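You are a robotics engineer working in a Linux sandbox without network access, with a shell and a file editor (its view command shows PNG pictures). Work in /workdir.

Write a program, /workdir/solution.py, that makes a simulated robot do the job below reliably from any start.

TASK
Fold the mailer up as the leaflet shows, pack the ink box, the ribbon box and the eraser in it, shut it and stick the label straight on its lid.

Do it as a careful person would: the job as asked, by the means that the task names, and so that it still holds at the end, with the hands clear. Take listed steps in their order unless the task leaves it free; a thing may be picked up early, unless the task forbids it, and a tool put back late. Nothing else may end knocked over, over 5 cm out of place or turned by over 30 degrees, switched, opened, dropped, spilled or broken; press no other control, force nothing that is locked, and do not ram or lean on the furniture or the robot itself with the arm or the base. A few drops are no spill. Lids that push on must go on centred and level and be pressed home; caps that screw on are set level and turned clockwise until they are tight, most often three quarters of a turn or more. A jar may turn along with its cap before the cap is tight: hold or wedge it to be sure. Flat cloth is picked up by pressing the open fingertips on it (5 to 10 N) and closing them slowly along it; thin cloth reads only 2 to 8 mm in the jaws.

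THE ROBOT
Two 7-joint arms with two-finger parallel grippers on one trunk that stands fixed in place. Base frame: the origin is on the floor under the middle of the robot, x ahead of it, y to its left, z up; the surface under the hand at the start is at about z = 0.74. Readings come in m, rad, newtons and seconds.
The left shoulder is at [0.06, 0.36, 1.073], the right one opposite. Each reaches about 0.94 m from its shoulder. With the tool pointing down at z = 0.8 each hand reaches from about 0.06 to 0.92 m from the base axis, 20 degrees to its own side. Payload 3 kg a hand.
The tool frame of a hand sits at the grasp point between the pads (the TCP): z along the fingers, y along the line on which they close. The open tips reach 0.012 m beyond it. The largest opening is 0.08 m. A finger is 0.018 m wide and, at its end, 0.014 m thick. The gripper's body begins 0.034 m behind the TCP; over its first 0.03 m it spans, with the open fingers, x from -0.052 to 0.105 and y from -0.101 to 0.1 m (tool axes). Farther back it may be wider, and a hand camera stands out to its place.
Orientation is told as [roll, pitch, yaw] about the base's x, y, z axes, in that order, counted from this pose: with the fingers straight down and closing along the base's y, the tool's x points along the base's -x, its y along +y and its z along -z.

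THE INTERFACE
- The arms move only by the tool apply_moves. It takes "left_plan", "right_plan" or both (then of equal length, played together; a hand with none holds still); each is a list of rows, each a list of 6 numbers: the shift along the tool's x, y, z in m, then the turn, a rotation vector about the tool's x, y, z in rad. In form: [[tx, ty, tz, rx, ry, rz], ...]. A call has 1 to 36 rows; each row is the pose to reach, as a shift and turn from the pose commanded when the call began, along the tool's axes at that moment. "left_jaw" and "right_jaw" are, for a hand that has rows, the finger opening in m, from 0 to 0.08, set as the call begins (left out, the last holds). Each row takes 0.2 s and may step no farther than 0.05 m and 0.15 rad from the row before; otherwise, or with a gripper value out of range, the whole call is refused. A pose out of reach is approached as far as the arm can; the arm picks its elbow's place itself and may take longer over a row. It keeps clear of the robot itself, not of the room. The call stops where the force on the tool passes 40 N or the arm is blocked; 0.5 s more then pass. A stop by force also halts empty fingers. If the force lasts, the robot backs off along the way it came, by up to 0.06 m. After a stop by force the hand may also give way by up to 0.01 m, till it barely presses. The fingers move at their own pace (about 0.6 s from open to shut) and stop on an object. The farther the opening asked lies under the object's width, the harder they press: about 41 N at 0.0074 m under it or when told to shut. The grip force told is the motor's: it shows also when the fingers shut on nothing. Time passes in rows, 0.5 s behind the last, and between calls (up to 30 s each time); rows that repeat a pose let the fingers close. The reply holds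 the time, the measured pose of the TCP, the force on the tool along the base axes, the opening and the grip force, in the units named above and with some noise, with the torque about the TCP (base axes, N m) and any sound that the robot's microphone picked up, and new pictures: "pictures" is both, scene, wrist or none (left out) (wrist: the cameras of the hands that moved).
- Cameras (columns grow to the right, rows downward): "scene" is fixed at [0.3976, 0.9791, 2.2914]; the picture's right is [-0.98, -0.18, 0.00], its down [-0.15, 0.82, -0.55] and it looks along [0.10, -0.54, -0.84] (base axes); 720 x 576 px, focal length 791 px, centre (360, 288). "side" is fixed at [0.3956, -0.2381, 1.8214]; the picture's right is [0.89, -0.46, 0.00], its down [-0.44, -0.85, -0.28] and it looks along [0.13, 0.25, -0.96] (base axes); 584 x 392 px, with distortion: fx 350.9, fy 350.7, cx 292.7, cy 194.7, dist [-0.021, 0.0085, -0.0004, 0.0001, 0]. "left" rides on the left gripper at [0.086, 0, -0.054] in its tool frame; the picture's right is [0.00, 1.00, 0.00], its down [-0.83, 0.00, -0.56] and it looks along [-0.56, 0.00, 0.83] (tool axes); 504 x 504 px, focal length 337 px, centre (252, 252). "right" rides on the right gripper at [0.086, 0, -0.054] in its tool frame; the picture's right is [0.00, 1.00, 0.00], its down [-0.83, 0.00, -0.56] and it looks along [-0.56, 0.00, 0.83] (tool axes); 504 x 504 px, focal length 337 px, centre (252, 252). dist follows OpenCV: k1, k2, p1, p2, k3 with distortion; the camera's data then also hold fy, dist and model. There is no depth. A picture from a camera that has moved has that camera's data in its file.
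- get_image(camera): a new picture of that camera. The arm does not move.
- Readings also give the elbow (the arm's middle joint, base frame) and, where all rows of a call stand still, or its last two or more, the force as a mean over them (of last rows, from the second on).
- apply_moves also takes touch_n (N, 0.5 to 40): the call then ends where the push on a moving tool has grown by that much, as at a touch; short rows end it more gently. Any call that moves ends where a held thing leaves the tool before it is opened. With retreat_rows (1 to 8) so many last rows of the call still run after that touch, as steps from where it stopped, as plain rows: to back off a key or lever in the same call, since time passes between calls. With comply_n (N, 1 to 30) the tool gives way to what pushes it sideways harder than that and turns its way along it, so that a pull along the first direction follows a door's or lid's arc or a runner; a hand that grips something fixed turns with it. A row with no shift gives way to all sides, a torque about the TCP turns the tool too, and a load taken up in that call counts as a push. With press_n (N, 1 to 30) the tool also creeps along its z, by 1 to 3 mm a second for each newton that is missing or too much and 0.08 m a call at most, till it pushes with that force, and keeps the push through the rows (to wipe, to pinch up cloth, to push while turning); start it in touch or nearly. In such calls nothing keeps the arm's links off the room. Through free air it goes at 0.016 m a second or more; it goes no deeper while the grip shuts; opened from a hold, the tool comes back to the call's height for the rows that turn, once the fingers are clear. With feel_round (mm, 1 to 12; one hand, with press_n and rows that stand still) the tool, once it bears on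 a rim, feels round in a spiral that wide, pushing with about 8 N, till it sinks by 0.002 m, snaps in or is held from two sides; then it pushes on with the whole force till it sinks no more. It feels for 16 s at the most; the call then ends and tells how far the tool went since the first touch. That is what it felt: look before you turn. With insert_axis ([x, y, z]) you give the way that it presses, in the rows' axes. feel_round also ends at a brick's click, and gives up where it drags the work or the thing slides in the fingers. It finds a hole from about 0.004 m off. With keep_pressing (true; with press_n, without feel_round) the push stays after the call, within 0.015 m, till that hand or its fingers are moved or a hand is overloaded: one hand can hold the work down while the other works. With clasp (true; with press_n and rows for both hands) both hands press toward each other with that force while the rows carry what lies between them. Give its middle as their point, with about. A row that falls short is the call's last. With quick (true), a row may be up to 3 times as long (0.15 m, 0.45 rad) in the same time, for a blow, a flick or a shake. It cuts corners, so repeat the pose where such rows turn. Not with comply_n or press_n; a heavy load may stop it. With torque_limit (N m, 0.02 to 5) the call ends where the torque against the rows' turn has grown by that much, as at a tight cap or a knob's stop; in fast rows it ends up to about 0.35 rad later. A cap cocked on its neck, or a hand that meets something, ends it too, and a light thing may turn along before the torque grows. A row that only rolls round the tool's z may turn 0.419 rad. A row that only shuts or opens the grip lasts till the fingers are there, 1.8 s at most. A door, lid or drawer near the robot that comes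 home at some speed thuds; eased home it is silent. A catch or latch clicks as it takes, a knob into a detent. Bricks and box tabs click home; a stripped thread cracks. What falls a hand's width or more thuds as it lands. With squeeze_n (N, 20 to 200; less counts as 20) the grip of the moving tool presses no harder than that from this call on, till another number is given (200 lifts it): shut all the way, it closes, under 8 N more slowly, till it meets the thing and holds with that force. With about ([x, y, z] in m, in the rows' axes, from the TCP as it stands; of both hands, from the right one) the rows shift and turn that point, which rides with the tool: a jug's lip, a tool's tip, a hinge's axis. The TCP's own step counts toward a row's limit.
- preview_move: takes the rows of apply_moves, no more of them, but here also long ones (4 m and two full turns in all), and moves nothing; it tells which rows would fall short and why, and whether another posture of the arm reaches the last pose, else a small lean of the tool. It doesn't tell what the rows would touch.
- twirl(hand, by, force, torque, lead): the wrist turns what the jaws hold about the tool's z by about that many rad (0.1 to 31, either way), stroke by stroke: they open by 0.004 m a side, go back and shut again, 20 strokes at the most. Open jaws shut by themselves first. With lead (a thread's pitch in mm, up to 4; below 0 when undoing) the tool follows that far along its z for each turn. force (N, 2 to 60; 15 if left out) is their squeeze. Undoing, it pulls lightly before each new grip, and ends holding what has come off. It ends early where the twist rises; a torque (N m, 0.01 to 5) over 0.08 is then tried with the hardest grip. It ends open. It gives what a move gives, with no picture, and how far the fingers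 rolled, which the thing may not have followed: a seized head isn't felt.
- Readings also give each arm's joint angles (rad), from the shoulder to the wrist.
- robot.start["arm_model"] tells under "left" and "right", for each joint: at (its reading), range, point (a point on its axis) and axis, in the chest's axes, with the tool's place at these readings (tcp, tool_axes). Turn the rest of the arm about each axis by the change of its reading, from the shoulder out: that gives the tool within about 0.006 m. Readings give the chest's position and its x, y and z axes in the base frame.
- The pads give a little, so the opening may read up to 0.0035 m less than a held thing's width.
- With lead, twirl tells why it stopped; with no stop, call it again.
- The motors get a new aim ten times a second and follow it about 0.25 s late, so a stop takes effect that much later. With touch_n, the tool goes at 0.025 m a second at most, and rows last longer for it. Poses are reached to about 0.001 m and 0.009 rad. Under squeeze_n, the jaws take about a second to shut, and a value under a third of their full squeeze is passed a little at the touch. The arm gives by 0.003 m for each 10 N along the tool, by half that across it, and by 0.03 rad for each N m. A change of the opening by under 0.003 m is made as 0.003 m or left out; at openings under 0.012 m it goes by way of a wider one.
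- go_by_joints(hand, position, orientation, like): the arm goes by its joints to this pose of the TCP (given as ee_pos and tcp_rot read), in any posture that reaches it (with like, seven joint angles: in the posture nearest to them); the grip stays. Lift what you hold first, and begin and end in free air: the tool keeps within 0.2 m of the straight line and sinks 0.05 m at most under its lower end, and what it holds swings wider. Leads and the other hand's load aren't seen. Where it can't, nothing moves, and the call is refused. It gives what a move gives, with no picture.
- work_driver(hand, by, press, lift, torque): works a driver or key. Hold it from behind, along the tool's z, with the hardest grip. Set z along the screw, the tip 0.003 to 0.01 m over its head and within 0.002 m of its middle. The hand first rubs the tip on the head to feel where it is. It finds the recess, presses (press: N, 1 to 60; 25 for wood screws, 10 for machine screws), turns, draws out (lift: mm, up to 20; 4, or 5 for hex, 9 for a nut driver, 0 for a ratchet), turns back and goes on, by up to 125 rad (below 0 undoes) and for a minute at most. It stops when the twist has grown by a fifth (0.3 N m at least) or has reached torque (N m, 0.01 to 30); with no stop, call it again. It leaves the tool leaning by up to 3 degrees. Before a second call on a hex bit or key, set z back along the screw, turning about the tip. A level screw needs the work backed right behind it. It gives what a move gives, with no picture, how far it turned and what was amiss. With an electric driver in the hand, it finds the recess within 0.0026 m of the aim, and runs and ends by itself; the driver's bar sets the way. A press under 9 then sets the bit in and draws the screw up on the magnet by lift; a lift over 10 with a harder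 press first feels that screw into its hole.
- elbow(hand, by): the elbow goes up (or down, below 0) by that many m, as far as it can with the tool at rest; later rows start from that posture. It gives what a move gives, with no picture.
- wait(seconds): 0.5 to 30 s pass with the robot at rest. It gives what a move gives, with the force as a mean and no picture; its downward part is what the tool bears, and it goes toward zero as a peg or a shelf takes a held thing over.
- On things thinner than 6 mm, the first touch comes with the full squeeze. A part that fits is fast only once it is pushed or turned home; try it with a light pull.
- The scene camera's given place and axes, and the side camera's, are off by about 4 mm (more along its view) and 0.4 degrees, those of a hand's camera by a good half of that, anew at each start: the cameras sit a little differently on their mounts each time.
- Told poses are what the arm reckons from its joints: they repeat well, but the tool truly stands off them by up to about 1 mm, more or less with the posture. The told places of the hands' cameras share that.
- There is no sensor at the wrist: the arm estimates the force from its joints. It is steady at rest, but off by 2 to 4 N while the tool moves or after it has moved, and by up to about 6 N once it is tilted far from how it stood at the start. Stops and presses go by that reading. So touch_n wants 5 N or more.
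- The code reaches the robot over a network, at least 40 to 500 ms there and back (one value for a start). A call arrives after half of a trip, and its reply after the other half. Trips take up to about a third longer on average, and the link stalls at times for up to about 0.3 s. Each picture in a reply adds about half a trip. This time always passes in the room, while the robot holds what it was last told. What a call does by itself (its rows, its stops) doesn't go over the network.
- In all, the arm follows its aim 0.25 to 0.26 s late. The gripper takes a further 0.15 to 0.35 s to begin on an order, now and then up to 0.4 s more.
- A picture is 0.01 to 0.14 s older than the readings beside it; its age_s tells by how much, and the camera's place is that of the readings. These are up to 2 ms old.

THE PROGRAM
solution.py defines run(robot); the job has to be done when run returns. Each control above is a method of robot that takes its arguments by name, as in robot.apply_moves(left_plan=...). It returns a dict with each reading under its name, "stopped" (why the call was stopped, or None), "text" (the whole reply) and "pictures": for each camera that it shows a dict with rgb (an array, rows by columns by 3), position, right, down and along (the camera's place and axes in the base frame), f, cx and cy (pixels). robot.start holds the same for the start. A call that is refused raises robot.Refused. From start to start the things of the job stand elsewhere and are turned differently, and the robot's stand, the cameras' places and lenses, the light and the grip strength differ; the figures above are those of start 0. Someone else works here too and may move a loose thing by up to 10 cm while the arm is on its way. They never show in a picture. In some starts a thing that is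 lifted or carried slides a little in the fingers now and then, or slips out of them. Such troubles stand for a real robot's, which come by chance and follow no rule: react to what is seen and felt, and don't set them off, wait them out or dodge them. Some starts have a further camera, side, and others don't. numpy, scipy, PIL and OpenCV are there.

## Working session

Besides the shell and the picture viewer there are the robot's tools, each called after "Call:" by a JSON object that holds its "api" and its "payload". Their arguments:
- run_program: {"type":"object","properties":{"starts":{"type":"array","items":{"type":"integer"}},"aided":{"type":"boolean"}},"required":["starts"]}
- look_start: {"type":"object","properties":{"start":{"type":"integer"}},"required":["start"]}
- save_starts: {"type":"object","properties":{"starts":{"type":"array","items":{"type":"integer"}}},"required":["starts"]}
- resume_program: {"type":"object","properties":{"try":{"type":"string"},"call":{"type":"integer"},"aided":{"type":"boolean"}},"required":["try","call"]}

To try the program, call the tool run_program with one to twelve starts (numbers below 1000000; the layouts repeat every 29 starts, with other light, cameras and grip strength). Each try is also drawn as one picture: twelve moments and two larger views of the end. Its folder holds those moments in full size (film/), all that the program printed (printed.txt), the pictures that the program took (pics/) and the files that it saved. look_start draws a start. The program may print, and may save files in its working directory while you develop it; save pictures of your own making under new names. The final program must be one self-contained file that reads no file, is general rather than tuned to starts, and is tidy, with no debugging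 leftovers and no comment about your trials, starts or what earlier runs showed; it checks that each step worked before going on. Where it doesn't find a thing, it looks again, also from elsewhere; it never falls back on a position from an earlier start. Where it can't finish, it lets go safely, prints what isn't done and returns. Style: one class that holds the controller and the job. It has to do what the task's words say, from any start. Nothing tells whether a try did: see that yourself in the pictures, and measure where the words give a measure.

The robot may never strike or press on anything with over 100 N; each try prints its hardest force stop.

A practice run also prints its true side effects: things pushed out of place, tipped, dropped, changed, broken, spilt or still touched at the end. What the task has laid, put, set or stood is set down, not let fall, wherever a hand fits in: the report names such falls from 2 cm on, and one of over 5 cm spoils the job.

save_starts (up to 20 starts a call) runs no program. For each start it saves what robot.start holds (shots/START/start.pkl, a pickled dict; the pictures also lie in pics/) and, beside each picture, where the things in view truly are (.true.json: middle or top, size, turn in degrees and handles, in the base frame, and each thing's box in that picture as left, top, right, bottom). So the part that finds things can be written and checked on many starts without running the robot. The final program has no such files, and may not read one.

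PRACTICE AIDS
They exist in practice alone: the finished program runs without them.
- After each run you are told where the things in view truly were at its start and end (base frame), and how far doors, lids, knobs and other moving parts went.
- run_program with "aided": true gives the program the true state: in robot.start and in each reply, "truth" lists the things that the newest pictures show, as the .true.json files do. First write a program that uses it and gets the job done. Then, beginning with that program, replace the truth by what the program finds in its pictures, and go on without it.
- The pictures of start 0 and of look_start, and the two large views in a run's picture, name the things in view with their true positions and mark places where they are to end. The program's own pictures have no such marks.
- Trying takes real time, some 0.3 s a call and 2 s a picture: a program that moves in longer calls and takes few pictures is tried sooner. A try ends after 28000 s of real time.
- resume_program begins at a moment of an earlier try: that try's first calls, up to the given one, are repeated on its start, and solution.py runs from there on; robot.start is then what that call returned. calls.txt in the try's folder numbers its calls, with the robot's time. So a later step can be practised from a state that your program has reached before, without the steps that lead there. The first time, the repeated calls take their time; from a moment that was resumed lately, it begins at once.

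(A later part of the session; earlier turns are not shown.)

```bash
cd /workdir; cat src/c_vision.py; cat src/g_job.py
```

```text
    # ---------------------------------------------------------------- seeing

    def camera(self, view):
        """The calibrated pose of the camera that took the picture."""
        return view['told'] @ self.mount[view['hand']]

    def project(self, view, points):
        local = apply(np.linalg.inv(self.camera(view)), points)
        return view['f'] * local[..., :2] / np.maximum(local[..., 2:], 1) + (view['cx'], view['cy']) - PIXEL

    @staticmethod
    def sample(image, pixels, outside=0):
        pixels = pixels.astype(np.float32)
        return cv2.remap(image, pixels[..., 0], pixels[..., 1], cv2.INTER_LINEAR, borderValue=outside)

    @staticmethod
    def paint(image, pixels, value=1):
        """Fills the convex hull of the pixels."""
        cv2.fillConvexPoly(image, cv2.convexHull(np.round(16 * pixels.clip(-4000, 4000)).astype(np.int32)),
                           value, shift=4)

    def hand_parts(self, name):
        """The corners of boxes that enclose the hand."""
        half = 500 * self.reading[name + '_opening']
        boxes = [[(-12, 12), (sign * (half - 2), sign * (half + depth)), span]
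                 for sign in (-1, 1) for depth, span in ((18, (-20, 2)), (30, (-50, -18)))]
        boxes += [[(-30, 30), (-105, 105), (-115, -44)], [(-55, 108), (-22, 22), (-105, -50)],
                  [(-55, 55), (-55, 55), (-280, -115)]]
        return [apply(self.measured(name), corners(*box)) for box in boxes]

    def develop(self, name, picture):
        """A picture with its camera, its colours relative to the table's, and where no hand hides the view."""
        axes = np.array([picture['right'], picture['down'], picture['along']]).T
        view = {'hand': name, 'told': pose(1000 * np.array(picture['position']),
                                           Rotation.from_matrix(axes).as_matrix()),
                'f': picture['f'], 'cx': picture['cx'], 'cy': picture['cy']}
        hidden = np.zeros(picture['rgb'].shape[:2], np.uint8)
        ahead = np.linalg.inv(view['told'])
        for owner in HANDS:
            for part in self.hand_parts(owner)[:4 if owner == name else None]:
                if apply(ahead, part)[:, 2].min() > 5:
                    self.paint(hidden, self.project(view, part))
        view['clear'] = 1 - cv2.dilate(hidden, np.ones((9, 9), np.uint8))
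        rgb = cv2.GaussianBlur(picture['rgb'].astype(np.float32), (0, 0), 0.7) + 2
        if name not in self.grey:
            pixels = self.project(view, GRID[(abs(GRID[..., 0] - 550) < 150) & (abs(GRID[..., 1]) < 500)][None])
            colours = self.sample(rgb, pixels)[self.sample(view['clear'], pixels) > 0]
            shares = colours / colours.sum(1, keepdims=True)
            grey = np.full(3, 1 / 3)
            for width in (0.07, 0.04, 0.02, 0.02):
                grey = np.median(shares[np.linalg.norm(shares - grey, axis=1) < width], axis=0)
            self.grey[name] = 3 * grey
        rgb /= self.grey[name].astype(np.float32)
        view['light'] = rgb.mean(2)
        view['level'] = np.median(view['light'])
        red, green, blue = np.moveaxis(rgb / view['light'][..., None], 2, 0)
        view['tint'] = np.dstack([(red - blue) / 2, (red + blue) / 2 - green])
        view['card'] = self.cardness(view)
        return view

    def look(self, names=HANDS):
        """Fresh views from these hands."""
        self.reading = self.robot.apply_moves(**{name + '_plan': [[0.0] * 6] for name in names}, pictures='wrist')
        return [self.develop(name, self.reading['pictures'][name]) for name in names]

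    def cardness(self, view):
        """From 0 to 1: how much each pixel has the card's colour."""
        brown = self.brown[view['hand']]
        share = view['tint'] @ brown / (brown @ brown)
        aside = np.linalg.norm(view['tint'] - share[..., None] * brown, axis=2)
        return (np.clip((share - 0.3) / 0.4, 0, 1) * (aside < 0.1) * (share < 1.9)).astype(np.float32)

    @staticmethod
    def panel_frames(base, angle):
        frames = {'base': base}
        for name in HINGES:
            parent, (x, y), hinge, _ = PANELS[name]
            point = (x * hinge, y * hinge, CARD / 2)
            frames[name] = frames[parent] @ pose(point, spin(np.radians(angle[name]) * np.array([y, -x, 0])), point)
        return frames

    @staticmethod
    def panel_corners(frames, name, height):
        outline = PANELS[name][3]
        return apply(frames[name], np.c_[outline, np.full(len(outline), height)])

    def silhouette(self, view, frames):
        mask = np.zeros_like(view['clear'])
        for name in frames:
            self.paint(mask, self.project(view, np.r_[self.panel_corners(frames, name, 0),
                                                      self.panel_corners(frames, name, CARD)]))
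        return mask

    def outline_errors(self, view, frames, window):
        """Points on the model's outline, their panels, how far the card's edge is seen outside them (px),
        and how they move in that direction (px per mm)."""
        points, normals, owners = [], [], []
        for name in frames:
            outline = self.panel_corners(frames, name, CARD / 2)
            pixels = self.project(view, outline)
            edges = np.roll(pixels, -1, 0) - pixels
            lengths = np.linalg.norm(edges, axis=1) + 1e-9
            outward = edges[:, ::-1] * [1, -1] / lengths[:, None]
            outward *= np.sign(((pixels - pixels.mean(0)) * outward).sum())
            for a, b, normal, length in zip(outline, np.roll(outline, -1, 0), outward, lengths):
                count = int(min(length, np.linalg.norm(b - a)) / 4)
                points.append(a + (np.arange(count)[:, None] + 0.5) / max(count, 1) * (b - a))
                normals += [normal] * count
                owners += [name] * count
        points, normals, owners = np.concatenate(points), np.array(normals), np.array(owners)
        pixels = self.project(view, points)
        slopes = np.stack([((self.project(view, points + 0.01 * step) - pixels) * normals).sum(1) * 100
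                           for step in np.eye(3)], 1)
        thickness = abs((slopes * [frames[name][:3, 2] for name in owners]).sum(1)) * CARD / 2
        offsets = np.arange(-window, window) + 0.5
        lines = pixels[:, None] + (thickness[:, None] + offsets)[..., None] * normals[:, None]
        expected = self.sample(self.silhouette(view, frames), lines)
        keep = ((expected == (offsets < 0)) | (abs(offsets) < 2)).all(1) & self.sample(view['clear'], lines).all(1)
        errors = self.sample(view['card'], lines).sum(1) - window
        return points[keep], owners[keep], errors[keep], slopes[keep]

    def fit(self, views, loose=(), calibrate=False, windows=(16, 16, 10, 10, 6, 6, 4, 4, 4)):
        """Fits the mailer's place, the `loose` hinges and, if asked, the cameras' mounts to the card's outline.
        Returns the share of the outline that agrees."""
        loose = list(loose)
        spreads = np.array([30, 30, 0.2] + [0.3] * len(loose) + ([3] * 3 + [0.005] * 3) * 2 * calibrate)
        carried = {name: [name] for name in PANELS}
        for name in HINGES[::-1]:
            carried[PANELS[name][0]] += carried[name]
        total = np.zeros(len(spreads))
        if calibrate:
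            total[-12:] = np.ravel([[mount[:3, 3], Rotation.from_matrix(mount[:3, :3]).as_rotvec()]
                                    for mount in self.mount.values()])
        for window in windows:
            frames = self.panel_frames(self.base, self.angle)
            blocks, errors = [], []
            for view in views:
                points, owners, error, slopes = self.outline_errors(view, frames, window)
                block = np.zeros((len(points), len(spreads)))
                block[:, :2] = slopes[:, :2]
                block[:, 2] = np.cross(points - self.base[:3, 3], slopes)[:, 2]
                for column, name in enumerate(loose, 3):
                    _, (x, y), hinge, _ = PANELS[name]
                    arms = points - apply(frames[name], (x * hinge, y * hinge, CARD / 2))
                    block[:, column] = (np.cross(arms, slopes) @ frames[name][:3, :3] @ (y, -x, 0)
                                        * np.isin(owners, carried[name]))
                if calibrate:
                    camera, first = self.camera(view), 3 + len(loose) + 6 * HANDS.index(view['hand'])
                    block[:, first:first + 3] = -slopes @ camera[:3, :3]
                    block[:, first + 3:first + 6] = -np.cross(points - camera[:3, 3], slopes) @ camera[:3, :3]
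                blocks.append(block)
                errors.append(error)
            block, errors = np.concatenate(blocks), np.concatenate(errors)
            weights = 0.2 / (1 + (errors / (0.3 * window)) ** 2) ** (2 if window < 10 else 0.5)
            change = np.linalg.solve(block.T * weights @ block + np.diag(spreads ** -2.0),
                                     block.T @ (weights * errors) - total / spreads ** 2)
            total += change
            self.base = pose(self.base[:3, 3] + [*change[:2], 0], spin([0, 0, change[2]]) @ self.base[:3, :3])
            for name, step in zip(loose, change[3:]):
                self.angle[name] += np.degrees(step)
            for name, step in zip(HANDS, change[3 + len(loose):].reshape(-1, 6)):
                self.mount[name] = self.mount[name] @ pose(step[:3], spin(step[3:]))
        return np.mean(abs(errors) < 2) if len(errors) > 30 else 0.0

    def overlap(self, views, place, angle):
        """How well the model covers the card in the views, were it in this place and these hinges changed."""
        frames = self.panel_frames(place, {**self.angle, **angle})
        return sum((2 * view['card'][self.silhouette(view, frames) & view['clear'] > 0] - 1).sum() for view in views)

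    def find_item(self, views, item):
        """The item's frame, from the outline of its colour in the view that shows it best, or None."""
        length, width, height = ITEMS[item]
        block = corners((-length / 2, length / 2), (-width / 2, width / 2), (0, height))
        directions = np.array([cos(np.arange(0, 360, 10)), sin(np.arange(0, 360, 10))])
        best, found = 0.45, None
        for view in views:
            warm, pink = np.moveaxis(view['tint'], 2, 0)
            colour = {'ink box': warm < -0.07, 'ribbon box': (warm > 0.15) & (pink < -0.12),
                      'eraser': (warm > 0.03) & (pink > 0.09)}[item]
            colour = cv2.morphologyEx((colour & (view['light'] > 30)) * view['clear'], cv2.MORPH_OPEN,
                                      np.ones((3, 3), np.uint8))
            pale = (view['light'] > 1.45 * view['level']) & (view['card'] < 0.5)
            mask = cv2.morphologyEx((colour | pale) & view['clear'], cv2.MORPH_OPEN, np.ones((3, 3), np.uint8))
            count, labels = cv2.connectedComponents(cv2.morphologyEx(mask, cv2.MORPH_CLOSE, np.ones((5, 5), np.uint8)))
            votes = np.bincount(labels[colour > 0], minlength=count)[1:]
            for label in [1 + index for index in np.argsort(-votes)[:3] if votes[index] > 80]:
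                pixels = np.argwhere(labels == label)[:, ::-1]
                centre = self.ground(view, pixels.mean(0), height)
                if not 100 < centre[0] < 1000 or abs(centre[1]) > 700:
                    continue
                reach = pixels @ directions
                trusted = self.sample(view['clear'], (pixels[reach.argmax(0)] + 3 * directions.T)[None])[0]

                def errors(guess):
                    shown = self.project(view, apply(flat(*guess[:3]), block))
                    return np.r_[((shown @ directions).max(0) - reach.max(0) + guess[3]) * (0.05 + trusted), guess[3]]

                place = flat(*min((least_squares(errors, [*centre[:2], yaw, 0], loss='soft_l1')
                                   for yaw in (0, 60, 120)),
                                  key=lambda result: result.cost).x[:3])
                model, seen = np.zeros_like(mask), np.zeros_like(mask)
                self.paint(model, self.project(view, apply(place, block)))
                self.paint(seen, pixels)
                score = (model & seen).sum() / (model | seen).sum() * trusted.mean()
                if score > best:
                    best, found = score, place
        return found

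    def ground(self, view, pixel, height):
        """Where the pixel's ray meets the level `height` above the table."""
        camera = self.camera(view)
        ray = camera[:3, :3] @ [*(pixel + PIXEL - (view['cx'], view['cy'])), view['f']]
        return camera[:3, 3] + ray * (TABLE + height - camera[2, 3]) / ray[2]


    # ---------------------------------------------------------------- the job

    def ensure(self, step, check, tries=4):
        """Does a step, and does it again until the check finds that it has worked."""
        for _ in range(tries):
            self.attempt(step)
            if self.persist(check):
                return
        raise RuntimeError('the step did not work')

    def attempt(self, action):
        """Does something that may fail."""
        try:
            action()
        except RuntimeError as trouble:
            self.recover(trouble)

    def persist(self, action):
        """What the action returns, after a second go if there was trouble."""
        try:
            return action()
        except RuntimeError as trouble:
            self.recover(trouble)
        return action()

    def prepare(self):
        self.make_room()
        if not (self.persist(self.calibrate) or self.calibrate()):
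            raise RuntimeError('the blank does not look as it should')

    def raise_walls(self):
        flaps, ears = ['lid', 'tuck'], ['left front ear', 'right front ear']
        self.ensure(self.fold_front, lambda: self.inspect({'front': 68}) < 20)
        self.ensure(self.fold_back, lambda: self.inspect({'back': 60}, ['front', *flaps]) < 15)
        self.ensure(self.crease_front, lambda: self.inspect({'front': 86}, ['back', *flaps, *ears]) < 7)

    def turn_ears_in(self):
        for side in HANDS:
            ears = {f'{side} front ear': 75, f'{side} back ear': 75}
            self.ensure(lambda: self.fold_ears(side), lambda: self.inspect(ears, ['front', 'back', 'lid', 'tuck']) < 14)

    def roll_sides(self):
        for side in ('right', 'left'):
            self.ensure(lambda: self.fold_side(side), lambda: self.side_latched(side))

    def pack_items(self):
        for item in ITEMS:
            for _ in range(5):
                self.attempt(lambda: self.pack(item))
                self.persist(lambda: self.locate(item))
                if self.seated(item):
                    break
            if not self.in_tray(item):
                raise RuntimeError(f'the {item} could not be packed')
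        self.persist(lambda: self.inspect({}, ['lid', 'tuck']))

    def shut_lid(self):
        flaps = {'left wing': 95, 'right wing': 95, 'tuck': 54}
        self.ensure(self.fold_lid_flaps, lambda: self.inspect(flaps, ['lid']) < 12 and len(self.creased) == 2)
        self.ensure(self.shut, lambda: self.inspect({'lid': 90}) < 10)
        if self.ajar:
            raise RuntimeError('something keeps the lid from going home')

    def stick_label(self):
        self.ensure(self.peel_label, self.label_held)
        self.attempt(self.lay_label)
        self.ensure(self.rub_label, self.labelled, tries=2)

    def work(self):
        """Does the whole job, or as much of it as can be done."""
        steps = [self.prepare, self.raise_walls, self.turn_ears_in, self.roll_sides, self.pack_items, self.shut_lid,
                 self.stick_label]
        try:
            while steps:
                steps[0]()
                steps.pop(0)
            for name in HANDS:
                self.withdraw(name)
        except (RuntimeError, ValueError, self.robot.Refused) as trouble:
            self.recover(trouble)
        print('not done: ' + ', '.join(step.__name__.replace('_', ' ') for step in steps) if steps else 'done')


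def run(robot):
    MailerJob(robot).work()
```

```bash
cd /workdir; cat src/d_table.py
```

```text
    # ---------------------------------------------------------------- the table

    @staticmethod
    def cells(points):
        """The map's column and row at these points."""
        return (np.asarray(points)[..., 1::-1] - GRID[0, 0, 1::-1]) / CELL

    def lookup(self, chart, points):
        column, row = np.moveaxis(np.round(self.cells(points)).astype(int), -1, 0)
        return chart[row.clip(0, chart.shape[0] - 1), column.clip(0, chart.shape[1] - 1)]

    @staticmethod
    def distances(mask):
        """The distance of each cell from the mask, negative inside it."""
        mask = np.uint8(mask)
        return CELL * (cv2.distanceTransform(1 - mask, cv2.DIST_L2, 5) - cv2.distanceTransform(mask, cv2.DIST_L2, 5))

    def footprint(self, places):
        """The cells that the flat blank covers in any of these frames."""
        mask = np.zeros(GRID.shape[:2], np.uint8)
        for place in places:
            for name in PANELS:
                self.paint(mask, self.cells(self.panel_corners({name: place}, name, 0)))
        return mask

    def item_outline(self, item):
        length, width, _ = ITEMS[item]
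        return apply(self.items[item],
                     corners(np.linspace(-length, length, 5) / 2, np.linspace(-width, width, 3) / 2, [0]))

    def overview(self, shift=0):
        """Views of the whole table from above."""
        views = []
        for x, y, lean in ((400, 280, -28), (540, 150, -20)):
            for name in self.in_turn(shift):
                self.travel(name, pose([x, shift - y * SIGN[name], 1250], hand(180, lean), CAMERA), jaw=80)
            views += self.look()
        return views

    def find_blank(self, views):
        """Locates the flat blank anywhere on the table."""
        pixels = [self.project(view, GRID) for view in views]
        seen = sum(self.sample(view['clear'], at) for view, at in zip(views, pixels))
        card = sum(self.sample((2 * view['card'] - 1) * view['clear'], at) for view, at in zip(views, pixels))
        card = (card / np.maximum(seen, 1)).astype(np.float32)
        best, middle = -np.inf, 56
        for yaw in range(0, 360, 4):
            template = self.footprint([flat(*GRID[middle, middle, :2], yaw)])[:2 * middle + 1, :2 * middle + 1]
            score = cv2.filter2D(card, -1, template / template.sum(), borderType=cv2.BORDER_CONSTANT)
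            if score.max() > best:
                best, self.base = score.max(), flat(*GRID.reshape(-1, 3)[score.argmax(), :2], yaw)
        if best < 0.5:
            return False
        for name in HANDS:
            own = [view for view in views if view['hand'] == name]
            frames = self.panel_frames(self.base, self.angle)
            tints = np.concatenate([view['tint'][cv2.erode(self.silhouette(view, frames) & view['clear'],
                                                           np.ones((15, 15), np.uint8)) > 0] for view in own])
            if len(tints) > 500:
                self.brown[name] = np.median(tints, axis=0)
            for view in own:
                view['card'] = self.cardness(view)
        self.fit(views, windows=(12, 12, 8, 8))
        return True

    def chart(self, views):
        """Maps the table's near edge, the distance from things that must not be touched, and the distance
        from where the table is not free."""
        bare = np.zeros(GRID.shape[:2], np.uint8)
        for view in views:
            neutral = np.linalg.norm(cv2.blur(view['tint'], (5, 5)), axis=2) < 0.04
            light = view['light'] / np.median(view['light'][neutral & (view['clear'] > 0)])
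            even = cv2.morphologyEx(np.log(light), cv2.MORPH_GRADIENT, np.ones((3, 3), np.uint8)) < 0.12
            mask = np.uint8(neutral & even & (light > 0.5) & (light < 1.4)) & view['clear']
            _, labels, stats, _ = cv2.connectedComponentsWithStats(cv2.erode(mask, np.ones((5, 5), np.uint8)),
                                                                   connectivity=4)
            mask = np.uint8((stats[:, cv2.CC_STAT_AREA] > 2500)[labels] & (labels > 0))
            bare |= self.sample(cv2.dilate(mask, np.ones((7, 7), np.uint8)), self.project(view, GRID))
        loose = self.footprint([self.base])
        for item in self.items:
            self.paint(loose, self.cells(self.item_outline(item)))
        free = bare | cv2.dilate(loose, np.ones((7, 7), np.uint8))
        share = free[:, abs(GRID[0, :, 1]) < 450].mean(1) - 0.65
        first = np.cumsum(share[GRID[:, 0, 0] < 550][::-1])[::-1].argmax()
        self.edge = GRID[first, 0, 0]
        free[:first + 2] = 1
        blocked = cv2.morphologyEx(1 - free, cv2.MORPH_OPEN, np.ones((4, 4), np.uint8))
        _, regions = cv2.connectedComponents(1 - blocked, connectivity=4)
        blocked = regions != self.lookup(regions, self.base[:3, 3])
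        blocked[GRID[..., 0] < 150] = True
        self.room = self.distances(blocked)
        self.footing = self.distances(blocked | (GRID[..., 0] < self.edge))

    def survey(self):
        """Finds the flat blank, the items and the free table; looks from elsewhere if one is missing."""
        for shift in (0, 90, -90):
            views = self.overview(shift)
            found = {item: self.find_item(views, item) for item in ITEMS}
            if self.find_blank(views) and all(place is not None for place in found.values()):
                self.items, self.label = found, self.spot_label(views)
                return self.chart(views)
        raise RuntimeError('the blank and the three items were not all found')

    def rim(self, places):
        """Points along the flat blank's edge for each of the places (x, y, yaw)."""
        contour = max(cv2.findContours(self.footprint([flat(500, 0, 0)]), cv2.RETR_EXTERNAL, cv2.CHAIN_APPROX_NONE)[0],
                      key=len)[::3, 0]
        return self.spread(GRID[contour[:, 1], contour[:, 0], :2] - (500, 0), places)

    @staticmethod
    def spread(points, places):
        """The mailer's points (x, y) in the world for each of the places (x, y, yaw)."""
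        x, y, yaw = np.moveaxis(np.asarray(places, float)[..., None], -2, 0)
        u, v = np.transpose(points)
        return np.stack([x + u * cos(yaw) - v * sin(yaw), y + u * sin(yaw) + v * cos(yaw)], -1)

    def work_place(self):
        """Where to fold: lid away from the robot, the hands' sweep clear, the front wall on the table."""
        places = corners(np.arange(330, 600, 5), np.arange(-40, 180, 5), [-90])
        zone = np.array(WORK_ZONE + [(-x, y) for x, y in WORK_ZONE[::-1]])
        zone = np.linspace(zone, np.roll(zone, 1, 0), 12).reshape(-1, 2)
        zone = np.r_[zone, 0.8 * zone, 0.6 * zone]
        clearance = self.lookup(self.room, self.spread(zone, places)).min(1)
        cost = (np.maximum(15 - clearance, 0) / 2) ** 2 + (np.maximum(self.edge + 140 - places[:, 0], 0) / 3) ** 2
        cost += (((places[:, :2] - (470, 20)) / (25, 40)) ** 2).sum(1)
        return places[cost.argmin()].astype(float)

    def route(self, goal):
        """Places that take the blank to the goal: slide, turn about its middle, slide."""
        middle = [(0, 45)]
        start = np.array([*self.base[:2, 3], heading(self.base)])
        ends = self.spread(middle, [start, goal])[:, 0]
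        pivots = np.r_[ends, corners(np.arange(self.edge + 90, 720, 20), np.arange(-160, 280, 20))]
        short = wrap(goal[2] - start[2])
        best, lowest = None, np.inf
        for turn in (short, short - 360 * np.sign(short)):
            steps = np.linspace(0, 1, 2 + int(abs(turn) / 5))
            yaws = start[2] + turn * np.r_[np.zeros(12), steps, np.ones(12)]
            centres = np.concatenate([np.linspace(ends[0], pivots, 12, endpoint=False), [pivots] * len(steps),
                                      np.linspace(pivots, ends[1], 13)[1:]]).swapaxes(0, 1)
            routes = np.dstack([centres - self.spread(middle, np.c_[0 * yaws, 0 * yaws, yaws])[:, 0],
                                np.broadcast_to(yaws, centres.shape[:2])])
            clearance = self.lookup(self.room, self.rim(routes)).min(2)
            cost = (np.maximum(25 - clearance, 0) ** 2).sum(1) + 2 * abs(turn)
            cost += np.linalg.norm(np.diff(centres, axis=1), axis=2).sum(1)
            if cost.min() < lowest:
                best, lowest = routes[cost.argmin()], cost.min()
        moving = np.r_[True, abs(np.diff(best, axis=0)).max(1) > 1e-6]
        return best[moving]

    def swept(self, route):
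        """The distance from all that the blank and the fingers will pass over or that the lid will screen off."""
        mask = self.footprint([flat(*place) for place in route])
        for zone in (LOW_ZONE, BEHIND_LID):
            self.paint(mask, self.cells(self.spread(zone + [(-x, y) for x, y in zone], route[-1])))
        return self.distances(mask)

    def comfort(self, name, target):
        """How far (mm or degrees) a pose with the fingers about down is from the limits of reach and of the wrist."""
        offset = (apply(target, (0, 0, -WRIST)) - SHOULDER[name])[:2]
        twist = self.twist(name, target) + SIGN[name] * np.degrees(np.arctan2(offset[1], offset[0]))
        return min(795 - np.linalg.norm(offset), self.wrist_room(name, raised(target, 25)), 290 - twist, twist)

    def clearance(self, target):
        """How far the hand's outline is from things that must not be touched; the tray is one, once it stands."""
        outline = apply(target, HAND_OUTLINE)
        beyond = abs(apply(np.linalg.inv(self.base), outline)[:, :2] - (0, 35)) - (115, 90)
        return min(self.lookup(self.room, outline).min(), beyond.max(1).min() if self.angle['back'] > 45 else np.inf)

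    def pins(self, route):
        """Fingertip poses in two opposite corners between ear and side flap, and how many places of the route
        they can take the blank through."""
        frames = [flat(*place) for place in route]
        options = []
        for across, along in ((1, 1), (1, -1), (-1, 1), (-1, -1)):
            choices = {}
            for name in HANDS:
                corner = SIGN[name] * np.array([across, along, 0])
                choices[name] = []
                for azimuth, lean in corners((0, 90, 180, 270), (0, 20)):
                    half = np.array([14, 9, 0] if azimuth % 180 else [9, 14, 0])
                    notch = pose(corner * (137, 53.5, 0) + (0, 0, 1.9), rot('y', -corner[0] * lean))
                    pin = notch @ pose(corner * half, hand(azimuth))
                    path = [frame @ pin for frame in frames]
                    margins = [min(self.clearance(target), self.comfort(name, target),
                                   -SIGN[name] * (target[1, 3] - frame[1, 3]) - 20)
                               for target, frame in zip(path, frames)]
                    margins = np.minimum.accumulate(margins)
                    jumps = abs(np.diff([self.twist(name, target) for target in path],
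                                        prepend=self.twist(name, path[0])))
                    margins[np.cumsum(jumps > 90) > 0] = -1
                    choices[name].append((margins, lean, pin, corner))
            for left in choices['left']:
                for right in choices['right']:
                    count = int((np.minimum(left[0], right[0]) > 0).sum())
                    ease = min(left[0][max(count - 1, 0)], 40) + min(right[0][max(count - 1, 0)], 40)
                    strain = sum(abs(self.twist(name, frames[count // 2] @ pin) - 150) / 200 + lean
                                 for name, (_, lean, pin, _) in zip(HANDS, (left, right)))
                    options.append((count + ease / 10 - strain, count, {'left': left[2:], 'right': right[2:]}))
        return max((option for option in options if option[1] > 1), key=lambda option: option[0],
                   default=(0, 0, None))[1:]

    def slide_blank(self, route):
        """Cages the blank between two shut fingertips and takes it along the route as far as the arms allow."""
        count, pins = self.pins(route)
        if not count:
            raise RuntimeError('no room to take hold of the blank')
        outside = {name: pose(corner * 9) @ pin for name, (pin, corner) in pins.items()}
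        for name in HANDS:
            self.travel(name, self.base @ raised(outside[name], 90), jaw=0)
        expected = self.base
        if self.fit(self.look(), calibrate=True) < 0.5 or np.linalg.norm((self.base - expected)[:2, 3]) > 15:
            return
        self.settle({name: self.base @ raised(outside[name], 6) for name in HANDS})
        self.move({name: [self.base @ outside[name]] for name in HANDS}, step=1)
        self.move({name: [self.base @ pin] for name, (pin, _) in pins.items()}, step=4)
        frames = [flat(*place) for place in route[1:count]]
        self.move({name: [frame @ pin for frame in frames] for name, (pin, _) in pins.items()}, step=12, turn=3, rest=2)
        self.move({name: [frames[-1] @ outside[name], frames[-1] @ raised(outside[name], 10)]
                   for name in HANDS}, step=6)

    # ---------------------------------------------------------------- the items

    def grip_pose(self, name, item, place, lengthwise=False):
        """The roomiest way to take the item, were it in this place: the margin, the pose and the span in the jaws."""
        length, width, _ = ITEMS[item]
        others = [self.item_outline(other) for other in self.items if other != item]
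        options = []
        for azimuth in (0, 180, 90, 270)[:4 if lengthwise and length < 70 else 2]:
            span = length if azimuth % 180 else width
            for shift in (0, 12)[:1 if azimuth % 180 else 2]:
                target = place @ pose([0, 0, 6], hand(azimuth), (-shift, 0, 0))
                fingers = apply(target, corners((-9, 9), np.array([-1, 1]) * (min(span + 22, 80) / 2 + 14), [0]))
                gap = min(np.linalg.norm((fingers[:, None] - other)[..., :2], axis=2).min() for other in others)
                margin = min(self.clearance(target), self.comfort(name, target), gap - 8, 20)
                options.append((margin - shift / 3 - 6 * (span == length) - abs(self.twist(name, target) - 150) / 60,
                                margin, target, span))
        return max(options, key=lambda option: option[0])[1:]

    def drag(self, name, item):
        """Draws an item that can't be gripped where it lies to where it can, with the shut fingertips on its top."""
        place, options = self.items[item], []
        others = np.array([self.items[other][:3, 3] for other in self.items if other != item])
        for bearing, distance, azimuth, lean in corners(range(0, 360, 30), (50, 80, 110, 140), (90, 180, 270),
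                                                        (20, 30)):
            way = np.array([cos(bearing), sin(bearing), 0])
            turn = rot('z', bearing) @ rot('y', lean) @ hand(azimuth - bearing)
            top = pose(place[:3, 3] - 11 * way + (0, 0, ITEMS[item][2] + 4), turn)
            there = pose(distance * way)
            margin = min(self.grip_pose(name, item, there @ place)[0],
                         self.lookup(self.footing, (there @ place)[:3, 3]) - 45,
                         *(min(self.comfort(name, end), self.lookup(self.room, apply(end, HAND_OUTLINE)).min())
                           for end in (top, there @ top)),
                         np.linalg.norm(others - place[:3, 3] - (distance + 40) * way, axis=1).min() - 90)
            low = min(apply(top, HAND_OUTLINE)[:, 2].min() - TABLE - 20, 0)
            options.append((margin + low - (distance + abs(azimuth - 180) + lean) / 10, top, there))
        _, top, there = max(options, key=lambda option: option[0])
        self.travel(name, raised(top, 12), height=210, jaw=0)
        self.lead('right')
        self.feel(name, (0, 0, -1), 7, first=11, stiffness=2.5, limit=25)
        self.move({name: [there @ self.aim[name]]}, step=6, rest=2)
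        self.lift(name, 70)
        self.items[item] = there @ place

    def pick(self, name, item, lengthwise=False):
        """Takes the item from the table. Returns the hand's pose in the item's frame, or None if it wasn't caught."""
        for _ in range(4):
            if self.grip_pose(name, item, self.items[item], lengthwise)[0] < 3:
                self.drag(name, item)
            _, target, _ = self.grip_pose(name, item, self.items[item], lengthwise)
            self.travel(name, raised(target, 85), height=210 if self.angle['back'] > 45 else 110, jaw=80)
            expected, found = self.items[item], self.find_item(self.look([name]), item)
            if found is None:
                return None
            self.items[item] = found
            if np.linalg.norm((found - expected)[:2, 3]) < 20:
                break
        _, target, span = self.grip_pose(name, item, self.items[item], lengthwise)
        if abs(wrap(heading(target) - heading(self.aim[name]))) > 20:
            self.travel(name, raised(target, 85))
        self.settle({name: raised(target, 25)}, jaw=min(span + 22, 80))
        if self.move({name: [target]}, step=5, touch_n=7) and self.aim[name][2, 3] > TABLE + 12:
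            return None
        self.move({name: [target]}, rest=5, jaw=0)
        return np.linalg.inv(self.items[item]) @ target if self.holds(name, span) else None

    def holds(self, name, span):
        return abs(1000 * self.reading[name + '_opening'] - span) < 7

    def let_go(self, name, play=12):
        """Opens the jaws a little, draws the fingers out along their length and lifts the hand."""
        self.move({name: [self.aim[name]]}, rest=4, jaw=min(round(1000 * self.reading[name + '_opening']) + play, 80))
        clear = self.aim[name] @ pose([0, 0, -50])
        self.glide(name, [clear, at_least(clear, self.aim[name][2, 3] - TABLE + 70)], step=20)

    def park(self, item, swept):
        """Sets an item down where nothing will pass."""
        name = self.packer(item)
        self.withdraw(PARTNER[name])
        grip = self.pick(name, item, lengthwise=True)
        if grip is not None:
            here = self.aim[name]
            spots = GRID[::2, ::2].reshape(-1, 3)
            radius = np.linalg.norm(spots[:, :2] - SHOULDER[name][:2], axis=1)
            cost = np.linalg.norm(spots[:, :2] - here[:2, 3], axis=1) + 2 * np.maximum(abs(radius - 500) - 130, 0)
            cost += 40 * np.maximum(60 - self.lookup(swept, spots), 0)
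            cost += 40 * np.maximum(65 - self.lookup(self.footing, spots), 0)
            for other in self.items.keys() - {item}:
                cost += 40 * np.maximum(105 - np.linalg.norm(spots[:, :2] - self.items[other][:2, 3], axis=1), 0)
            outline = apply(here, HAND_OUTLINE) - here[:3, 3]
            cost += 20 * np.maximum(20 - self.lookup(self.room, spots[:, None] + outline).min(1), 0)
            ways = np.linspace(here[:3, 3], spots, 10)[1:, :, None]
            blocked = self.lookup(self.room, ways + outline).min((0, 2)) < 0
            best = (cost + 150 * blocked).argmin()
            there = pose([*spots[best, :2], here[2, 3]], here[:3, :3])
            lift = 90 if blocked[best] else 26
            self.glide(name, [raised(here, lift), raised(there, lift), raised(there, 8)], step=20)
            self.move({name: [raised(there, 0.5)]}, step=3, touch_n=6)
            self.items[item] = there @ np.linalg.inv(grip)
        self.let_go(name)

    def make_room(self):
        """Clears the items away and brings the blank to the place for folding."""
        goal = None
        for _ in range(10):
            self.persist(self.survey)
            wanted = self.work_place()
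            if goal is None or abs(wanted - goal).max() > 30:
                goal = wanted
            arrived = abs(self.base[:2, 3] - goal[:2]).max() < 10 and abs(wrap(heading(self.base) - goal[2])) < 3
            route = self.route(goal)
            swept = self.swept(route)
            crowding = [item for item in ITEMS if self.lookup(swept,
                                                              self.item_outline(item)).min() < (0 if arrived else 12)]
            if arrived and not crowding:
                return
            for item in crowding:
                self.attempt(lambda: self.park(item, swept))
            if not crowding:
                self.attempt(lambda: self.slide_blank(route))
        raise RuntimeError('the blank could not be brought to a clear place')
```

```bash
cd /workdir; cat src/e_fold.py
```

```text
    # ---------------------------------------------------------------- working on the mailer
    # The steps are written for the right hand as the main one; they are mirrored when the left hand leads.

    def lead(self, name):
        self.main, self.other = name, PARTNER[name]

    def placed(self, local):
        """The world pose for one given in the mailer's frame."""
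        sign = SIGN[self.main]
        return self.base @ np.diag([sign, 1, 1, 1]) @ local @ np.diag([1, sign, 1, 1])

    def local(self, target):
        sign = SIGN[self.main]
        return np.diag([sign, 1, 1, 1]) @ np.linalg.inv(self.base) @ target @ np.diag([1, sign, 1, 1])

    def tip(self, name):
        return self.local(self.measured(name))[:3, 3]

    def force(self, name):
        force = self.reading.get(name + '_mean force', self.reading[name + '_wrist_force'])
        return self.base[:3, :3].T @ force * (SIGN[self.main], 1, 1)

    def go(self, name, *path, **options):
        """Moves one hand through poses in the mailer's frame."""
        return self.move({name: [self.placed(target) for target in path]}, **options)

    def fly(self, name, *path, **options):
        """The same through free air, where the hand may swerve."""
        self.glide(name, [self.placed(target) for target in path], step=30, **options)

    def approach(self, name, target, height=110, jaw=None):
        self.travel(name, self.placed(target), height, jaw)

    def nudge(self, name, shift, **options):
        return self.go(name, pose(shift) @ self.local(self.aim[name]), **options)

    def lift(self, name, height):
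        """Eases off what the hand presses on and goes up."""
        above = self.roomy(name, raised(self.measured(name), height))
        try:
            self.move({name: [raised(self.measured(name), 3)]}, step=4, rest=0)
        except RuntimeError as trouble:
            print('lifting on after:', trouble)
        self.settle({name: above})

    def feel(self, name, direction, force, first, stiffness, limit):
        """Creeps in a direction until the hand pushes with `force`. Returns the force that the hand then feels."""
        before, gone, step = self.force(name), 0, first
        while gone <= limit:
            self.nudge(name, step * np.array(direction), step=1.5, rest=3)
            gone += step
            felt = self.force(name) - before
            push = -felt @ direction
            if push > 0.8 * force:
                return felt
            step = (force - push) / stiffness if push > 2 else np.clip(force / stiffness, 2, 4)
        raise RuntimeError('nothing was felt where the card should be')

    def hold_down(self, name, force):
        """Presses the card below the fingertips onto the table and stays."""
        x, y, z = self.feel(name, (0, 0, -1), force, first=8, stiffness=2, limit=25)
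        self.nudge(name, (x / 5, y / 5, (z - force) / 2 - np.hypot(x, y) / 4), step=3, rest=2)

    def hold_flap(self, name, lean=3):
        """Holds the blank down by the flat side flap on the hand's own side."""
        sign = 1 if name == self.main else -1
        self.approach(name, pose([178 * sign, 0, 10], hand(90 - 90 * sign, lean)), jaw=70)
        self.hold_down(name, 21)

    def bite(self, name, at, direction, reach, force):
        """Sets the back of a finger, posed by at(distance from the hinge, height), against the edge of a flat panel.
        Returns the height just over the table and the distance that keeps up the push."""
        self.go(name, *[at(reach - 14, height) for height in (16, 10, 7, 5.5, 4.6, 3.9, 3.2, 2.6, 2, 1.4)], rest=2)
        floor = self.tip(name)[2] - CARD + 0.9
        self.go(name, at(reach - 10, 7), at(reach + 7, 7), at(reach + 7, floor + 2), at(reach + 6, floor + 0.8),
                at(reach + 4, floor + 0.3), step=6, rest=2)
        floor += np.clip(floor + 0.3 - self.tip(name)[2], -0.8, 0.8)
        self.go(name, at(reach + 3, floor), rest=2)
        self.feel(name, direction, force, first=3, stiffness=3, limit=12)
        return floor, reach - (self.local(self.aim[name]) - at(reach, floor))[:3, 3] @ direction

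    def watch(self):
        """Views of the mailer from both sides."""
        for name in self.in_turn(self.base[1, 3]):
            self.travel(name, self.base @ self.viewpoint((40 * SIGN[name], 40, 30), hand(90 - 90 * SIGN[name]), 340),
                        height=190, jaw=80)
        return self.look()

    def inspect(self, expected, loose=(), rivals=None):
        """Looks at the mailer and measures its place and its `expected` and `loose` hinges. The expected hinges may
        also be folded less, down to flat, or else stand as in one of the `rivals`. Returns the worst shortfall."""
        hinges = [*loose, *expected]
        rivals = rivals or [{hinge: guess} for hinge, angle in expected.items() for guess in np.linspace(0, angle, 8)]
        for attempt in range(3):
            self.angle.update(expected)
            views = self.watch()
            if attempt:
                self.base = climb(lambda place: self.overlap(views, place, {}), self.base, (20, 8, 3))
            self.fit(views, hinges, windows=(16, 16, 10, 10))
            for rival in rivals:
                doubt = 0.3 * sum(abs(angle - expected[hinge]) for hinge, angle in rival.items())
                if self.overlap(views, self.base, rival) - doubt > self.overlap(views, self.base, {}):
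                    self.angle.update(rival)
            agreement = self.fit(views, hinges, windows=(10, 10, 6, 6, 4, 4, 4))
            self.mark('inspect %.2f ' % agreement + ' '.join('%s=%.0f' % (ab(h), self.angle[h]) for h in hinges) + ' |')
            if agreement > 0.6 - 0.1 * attempt:
                return max([angle - self.angle[hinge] for hinge, angle in expected.items()], default=0)
        raise RuntimeError('the mailer does not look as it should')

    def calibrate(self):
        """Finds how the cameras sit on the hands, from views of the flat blank from several sides."""
        views = []
        for name in HANDS:
            self.lead(name)
            self.withdraw(self.other)
            for target, turn in (((0, 40, 0), hand(-165)), ((250, 40, 0), hand(-90, -20))):
                self.approach(name, self.viewpoint(target, turn, 330), jaw=80)
                views += self.look([name])
        views += self.watch()
        return self.fit(views, calibrate=True, windows=(12, 12, 8, 8, 6, 6, 4, 4, 4, 4)) > 0.5

    def fold_front(self):
        """Lifts the front wall by its edge and creases it well beyond upright."""
        self.lead('right')

        def edge(distance, height):
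            return pose([55, -51.5 - distance, height], hand(0), (0, -16, 0))

        def face(distance, height, lean=0):
            return pose([55, -51.5 - distance, height], hand(-90, lean), (-9, 0, 0))

        self.approach('right', pose([150, -140, 90], hand(0)), jaw=4)
        self.approach('left', pose([-20, 60, 100], hand(90, 25)), jaw=80)
        self.go('left', pose([-20, 21, 13], hand(90, 25)))
        self.hold_down('left', 21)
        floor = 0.8
        if self.angle['front'] < 9:
            self.go('right', edge(63, 30))
            floor, radius = self.bite('right', edge, (0, 1, 0), 56, 8)
            self.go('right', *[edge(*polar(radius, angle) + (0, floor)) for angle in range(4, 37, 4)], rest=0)
            self.go('right', *[edge(distance, floor + radius * sin(36)) for distance in (56, 70)], step=4)
        self.go('right', face(75, 30), face(62, floor + 2))
        self.go('right', *[face(54 * cos(angle), floor + max(2, 54 * sin(angle) - 9),
                                np.interp(angle, [25, 65], [0, 15]))
                           for angle in range(10, 66, 5)], step=6)
        arc = [face(*polar(np.interp(angle, [70, 100, 140], [46, 38, 28]), angle, 1.5) + (0, 1.5), 20)
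               for angle in range(72, 140, 6)]
        self.go('right', *arc, step=10, rest=2)
        self.go('right', *arc[::-2], face(60, 90, 10))
        self.lift('left', 100)

    def raise_back(self):
        """Lifts the lid by the tuck flap's edge until lid and back wall stay off the table."""
        self.lead('right')

        def edge(distance, height):
            return pose([-25, 51.5 + distance, height], hand(-90), (9, 0, 0))

        def about_lid(angle, radius):
            return edge(*polar(radius, angle) + (56.8, floor))

        def beneath(angle, radius, drop):
            return edge(radius * cos(angle), max(3, radius * sin(angle) - drop))

        self.approach(self.other, pose([-100, 240, 130], hand(-90)), jaw=0)
        self.go(self.other, edge(213, 60))
        self.approach(self.main, pose([22, -15, 100], hand(-90)), jaw=80)
        self.go(self.main, pose([22, -15, 14], hand(-90)))
        self.hold_down(self.main, 20)
        if self.angle['lid'] + self.angle['back'] < 5:
            floor, radius = self.bite(self.other, edge, (0, -1, 0), 206.5, 6)
            radius -= 56.8
            self.go(self.other, *[about_lid(angle, radius - angle / 40)
                                  for angle in (1, 2, 3, *range(4, 37, 2))], rest=0)
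            self.go(self.other, *[about_lid(angle, radius + (36 - angle) / 3) for angle in range(34, 5, -3)],
                    edge(215, 12), step=20)
        self.go(self.other, edge(213, 6), edge(211, 3), edge(206, 3), step=3)
        self.go(self.other, *[beneath(angle, np.interp(angle, [15, 30, 55], [205, 206.5, 208]), 17.5)
                              for angle in (5, 6, 8, 10, 12, 14, 16, 18, 21, 24, 27, 30, 35, 40, 45, 50, 55)])
        self.go(self.other, *[beneath(angle, 210, 22) for angle in range(55, 24, -5)], edge(215, 60))
        self.lift(self.main, 90)

    def fold_back(self):
        """Swings the lid over the base, which creases the back wall."""
        self.raise_back()

        def finger(distance, height, azimuth=-45):
            return pose([-40, 51.5 + distance, height], hand(azimuth), (9, 14, 0))

        self.hold_flap(self.main, 12)
        self.go(self.other, finger(215, 50, -90), finger(212, 25, -90))
        self.go(self.other, *[finger(*polar(207, angle) - (0, 32), np.interp(angle, [35, 70], [-90, -45]))
                              for angle in range(18, 81, 5)])
        arc = [finger(*polar(174, angle, 1.5) + (0, 1.5)) for angle in (85, 92, 100, 110, 120, 130, 138, 145, 152, 157)]
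        self.go(self.other, *arc, step=15, rest=2)
        self.go(self.other, *arc[::-2], finger(*polar(174, 70)), finger(*polar(174, 60)), finger(120, 230))
        self.lift(self.main, 90)
        self.angle['lid'] = 18

    def crease_front(self):
        """Presses the front wall almost flat on the base, so that it will stand upright by itself."""
        self.lead('right')

        def face(angle):
            distance, height = polar(46, angle, 1.5)
            return pose([-30, -51.5 - distance, 1.5 + height], hand(-90, np.interp(angle, [45, 125], [-10, 5])),
                        (-9, 0, 0))

        above = pose([-30, -105, 100], hand(-90, -10))
        self.approach(self.other, above, height=190, jaw=0)
        self.hold_flap(self.main)
        self.go(self.other, above, *map(face, range(45, 141, 5)), step=10, rest=2)
        for angle in (148, 154, 158, 161, 164, 167):
            self.go(self.other, face(angle), step=2, rest=2)
            if self.tip(self.other)[2] < 24.3 or np.linalg.norm(self.force(self.other)) > 30:
                break
        self.go(self.other, *map(face, range(150, 59, -10)), above)
        self.lift(self.main, 90)
        self.angle.update({'left front ear': -20, 'right front ear': -20})

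    def fold_ears(self, side):
        """Creases both ears of one side inward while the other hand holds the opposite side flap down."""
        self.lead(side)
        sweep = (0, 15, 30, 45, 60, 75, 90, 105, 120, 135, 145)

        def back_ear(angle):
            turn = (rot('x', np.interp(angle, [0, 90], [0, 5])) @ rot('y', np.interp(angle, [15, 60, 90], [30, 10, 0]))
                    @ hand(-min(angle, 90)))
            x, y = polar(np.interp(angle, [0, 90, 145], [24, 27, 28]), angle, 1.5)
            start = max(78, 60 + 40 * cos(self.angle['back']))
            return pose([90 + x, np.interp(angle, [0, 30, 90, 135], [start, 62, 60, 61]) - y,
                         np.interp(angle, [0, 45, 90, 120], [28, 30, 25, 21])], turn, (-9, -25, 0))

        def front_ear(angle):
            azimuth = np.interp(angle, [30, 90], [-135, -90])
            x, y = polar(np.interp(angle, [0, 90, 145], [30, 32, 36]), angle, 1.5 + 9 * abs(sin(angle - azimuth)))
            return pose([90 + x, y - 54, 20], hand(azimuth), (0, -35, 0))

        self.approach(self.main, pose([200, 90, 200], hand(-20, 10)), height=190, jaw=50)
        self.hold_flap(self.other)
        self.go(self.main, *[pose(shift) @ back_ear(0) for shift in ((70, 0, 60), (40, 0, 8), (15, 0, 2), (0, 0, 0))])
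        self.go(self.main, *map(back_ear, sweep), step=8, rest=2)
        self.go(self.main, back_ear(120), pose([10, -10, 10]) @ back_ear(105),
                pose([90, -5, 90], hand(-90, 8)), step=15)
        self.fly(self.main, *[pose([0, -14, rise]) @ front_ear(-15) for rise in (70, 15, 0)], jaw=70)
        self.go(self.main, *map(front_ear, (-15, *sweep)), step=8, rest=2)
        self.go(self.main, front_ear(120), pose([10, 0, 10]) @ front_ear(90),
                pose([15, 0, 70]) @ front_ear(90), step=15)
        self.lift(self.other, 90)

    def pinch_front(self, name, y, z, jaw, press):
        """Comes down astride the front wall at the hand's own end, pinches it upright and presses it onto the table.
        The hand leans outward only at the bottom, so that the wrist stays on its own side."""
        sign = 1 if name == self.main else -1

        def over(y, z, lean=0):
            return pose([66 * sign, y, z], hand(90 - 90 * sign, lean))

        self.approach(name, over(y, 110), height=195, jaw=jaw)
        if self.go(name, over(y, z + 38), step=15, rest=0) or self.go(name, over(y, z), step=5, touch_n=8):
            raise RuntimeError('the mailer is not where it was seen')
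        self.go(name, over(-51.5, z, 8), jaw=0, step=3, rest=5)
        if not 0.8 < 1000 * self.reading[name + '_opening'] < 4.5:
            raise RuntimeError('the front wall was not caught')
        self.nudge(name, (0, 0, -press), step=2, rest=2)

    def fold_inner(self):
        """Lifts the inner wall by its edge and folds it back onto the outer wall."""
        def edge(distance, height, y=-22):
            return pose([153.7 + distance, y, height], hand(-90), (0, 16, 0))

        self.fly(self.main, edge(64, 80), edge(64, 30), jaw=4)
        floor, radius = self.bite(self.main, edge, (-1, 0, 0), 56.3, 8)
        self.go(self.main, *[edge(*polar(radius, angle) + (0, floor)) for angle in range(3, 52, 3)],
                *[edge(*polar(radius + (51 - angle) / 4, angle) + (0, floor)) for angle in range(48, 11, -4)],
                edge(66, 10), edge(62, 3))
        self.go(self.main, *[edge(54 * cos(angle), max(3, floor + 54 * sin(angle) - 9))
                             for angle in range(10, 71, 5)], step=6)
        self.go(self.main, *[edge(*polar(np.interp(angle, [70, 120], [42, 48]), angle, 3) + (-1.5, 5),
                                  np.interp(angle, [80, 130], [-22, 0])) for angle in range(76, 173, 6)], rest=2)
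        self.go(self.main, *[pose([x, 0, z], hand(-90)) for x, z in ((135, 32), (158, 52), (180, 62), (182, 80))])

    @staticmethod
    def astride(x, z, roll, at=(0, 0, 0), lean=-12):
        """A pose with the jaws across the side wall, rolled outward."""
        return pose([x, -15, z], rot('y', roll) @ hand(-90, lean), at)

    def lift_outer(self):
        """Raises the outer wall by the inner one, far enough for it to stay off the table."""
        def pinched(angle):
            roll = np.interp(angle, [10, 70], [0, 14])
            return self.astride(*polar(63.8, angle) + polar(20.5, 90 + roll) + (93.3, 1.5), -roll)

        self.go(self.main, *[self.astride(160, z, 0) for z in (80, 79, 78, 60, 35, 25, 22)], jaw=40)
        self.go(self.main, self.astride(157, 22, 0), jaw=0, rest=4)
        self.go(self.main, *map(pinched, range(4, 77, 4)))
        self.go(self.main, self.astride(113, 83, -14, (0, -10, 0)), jaw=20, rest=3)
        self.go(self.main, self.astride(140, 84, 0, (0, -25, 0)), jaw=80, step=8)

    def push_outer(self):
        """Pushes the outer wall upright with one finger, brings the other one down behind the inner wall, and ends with
        the palm over the ridge."""
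        def pad(x, z, roll, gap=80, lean=-12):
            return self.astride(x, z, roll, (0, -gap / 2, 0), lean)

        upright = polar(49, 88) + (93.3, 1.5)
        self.go(self.main, pad(160, 70, 20), pad(160, 40, 35), pad(150, 23, 35), jaw=80, step=12)
        self.go(self.main, *[pad(*polar(49, angle) + (93.3, 1.5), 35) for angle in range(28, 90, 4)])
        for gap in (70, 63, 56, 50):
            self.go(self.main, pad(*upright, 36, gap), jaw=gap, step=1.5, rest=2)
        self.go(self.main, pad(95, 44, 30, 46, -6), pad(95, 30, 26, 46, -6), pad(94, 21, 24, 46, -6), jaw=46,
                step=5, rest=3)

    def palm(self, *path, **options):
        """Moves the main hand's palm over the ridge; each step is (x, z, roll)."""
        self.go(self.main, *[self.astride(*step, (0, 0, -47), -6) for step in path], step=1.5, turn=2, **options)

    def steady_back(self):
        """The main hand keeps the mailer down while the other one goes round and pushes the back wall upright."""
        self.palm((92, 66, 24), (91, 62, 23), rest=2)
        self.go(self.other, pose([-66, -51.5, 24], hand(180, 8)), jaw=30, rest=4)
        self.go(self.other, pose([-66, -50, 40], hand(180)), pose([-66, -47, 63], hand(180)))
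        self.fly(self.other, pose([-66, -47, 75], hand(180)), pose([-120, -50, 90], hand(180)),
                 pose([-230, 0, 130], hand(170, 8)), pose([-230, 140, 130], hand(120, 15)),
                 pose([-85, 160, 85], hand(90, 35)), pose([-85, 115, 46], hand(90, 35)), jaw=80, rest=0)
        self.go(self.other, pose([-85, 62, 46], hand(90, 35)), step=6, rest=2)

    def latch(self, x):
        """With the ridge flipped over at x, draws the inner wall in and presses its tab into the base's slot."""
        for dx, z, gap in ((-4, 61, 24), (-1, 64, 16), (0, 66, 12), (0, 66, 8)):
            self.palm((x + dx, z, 0), jaw=gap, rest=3)
        if not self.holds(self.main, 9):
            raise RuntimeError('the side wall did not fold over the ears')
        for z in (60, 57, 55, 53, 51, 49.5):
            self.palm((x, z, 0), rest=3)
            if 'click' in self.reading['text']:
                self.mark('click')
                break
        self.palm((x, 58, 0), jaw=30, rest=4)
        self.palm((x, 54, 0), rest=2)

    def tip_lid_back(self):
        """The other hand bends the lid backward, out of the wrists' way."""
        def finger(angle):
            y, z = polar(125, 90 - angle, -16)
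            return pose([-60, 53 + y, 58 + z], hand(180))

        self.fly(self.other, pose([-85, 115, 46], hand(90, 35)), pose([-85, 160, 85], hand(90, 35)),
                 pose([-220, 140, 190], hand(130, 15)), pose([-200, -15, 190], hand(180)),
                 pose([-60, -15, 190], hand(180)), jaw=0)
        self.go(self.other, *map(finger, range(-10, 71, 10)))
        self.fly(self.other, *map(finger, range(60, -1, -20)), pose([-160, 0, 190], hand(180)))

    def fold_side(self, side):
        """Rolls a side flap over the ears and latches it, from as far as it has come."""
        self.lead(side)
        outer, ridge, inner = (self.angle[f'{side} {part}'] for part in ('outer', 'ridge', 'inner'))
        self.approach(side, pose([215, -22, 110], hand(-90)), height=190, jaw=4)
        self.pinch_front(self.other, -51.5 - 25 * cos(self.angle['front']), 24, jaw=70, press=6)
        if outer < 20 and ridge + inner < 60:
            self.fold_inner()
        if outer < 20 or outer + ridge + inner < 100:
            self.lift_outer()
        self.push_outer()
        if side == 'right':
            self.steady_back()
            self.palm((85, 61.5, 21), (79, 60, 10), (72, 57, 0), (67, 54, 0), (68, 54, 0), rest=2)
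            self.latch(72)
            self.base = self.base @ pose([self.tip(side)[0] - 90, 0, 0])
            self.tip_lid_back()
            self.angle.update({'front': 91.5, 'back': 90, 'lid': -28})
        else:
            self.palm((92, 66, 24), (91, 61, 22), (87, 60, 10), (84, 57, 0), (82, 54, 0), rest=2)
            self.latch(90)
            self.let_go(self.other, 40)
        self.lift(side, 80)

    def side_latched(self, side):
        walls = [f'{side} {part}' for part in ('outer', 'ridge', 'inner')]
        latched = dict(zip(walls, (90, 88, 92)))
        sprung = [(0, 0, 0), (0, 0, 25), (0, 0, 80), (35, 0, 76), (50, 0, 76), (55, 25, 76), (55, 50, 76)]
        if self.inspect(latched, ['lid', 'tuck'], [dict(zip(walls, angles)) for angles in sprung]) > 20:
            self.fit(self.look(), ['front', 'back', 'lid'] * (side == 'right'))
            return False
        self.angle.update({**latched, 'front': 91.5, 'back': 90, f'{side} front ear': 90, f'{side} back ear': 90})
        return True
```

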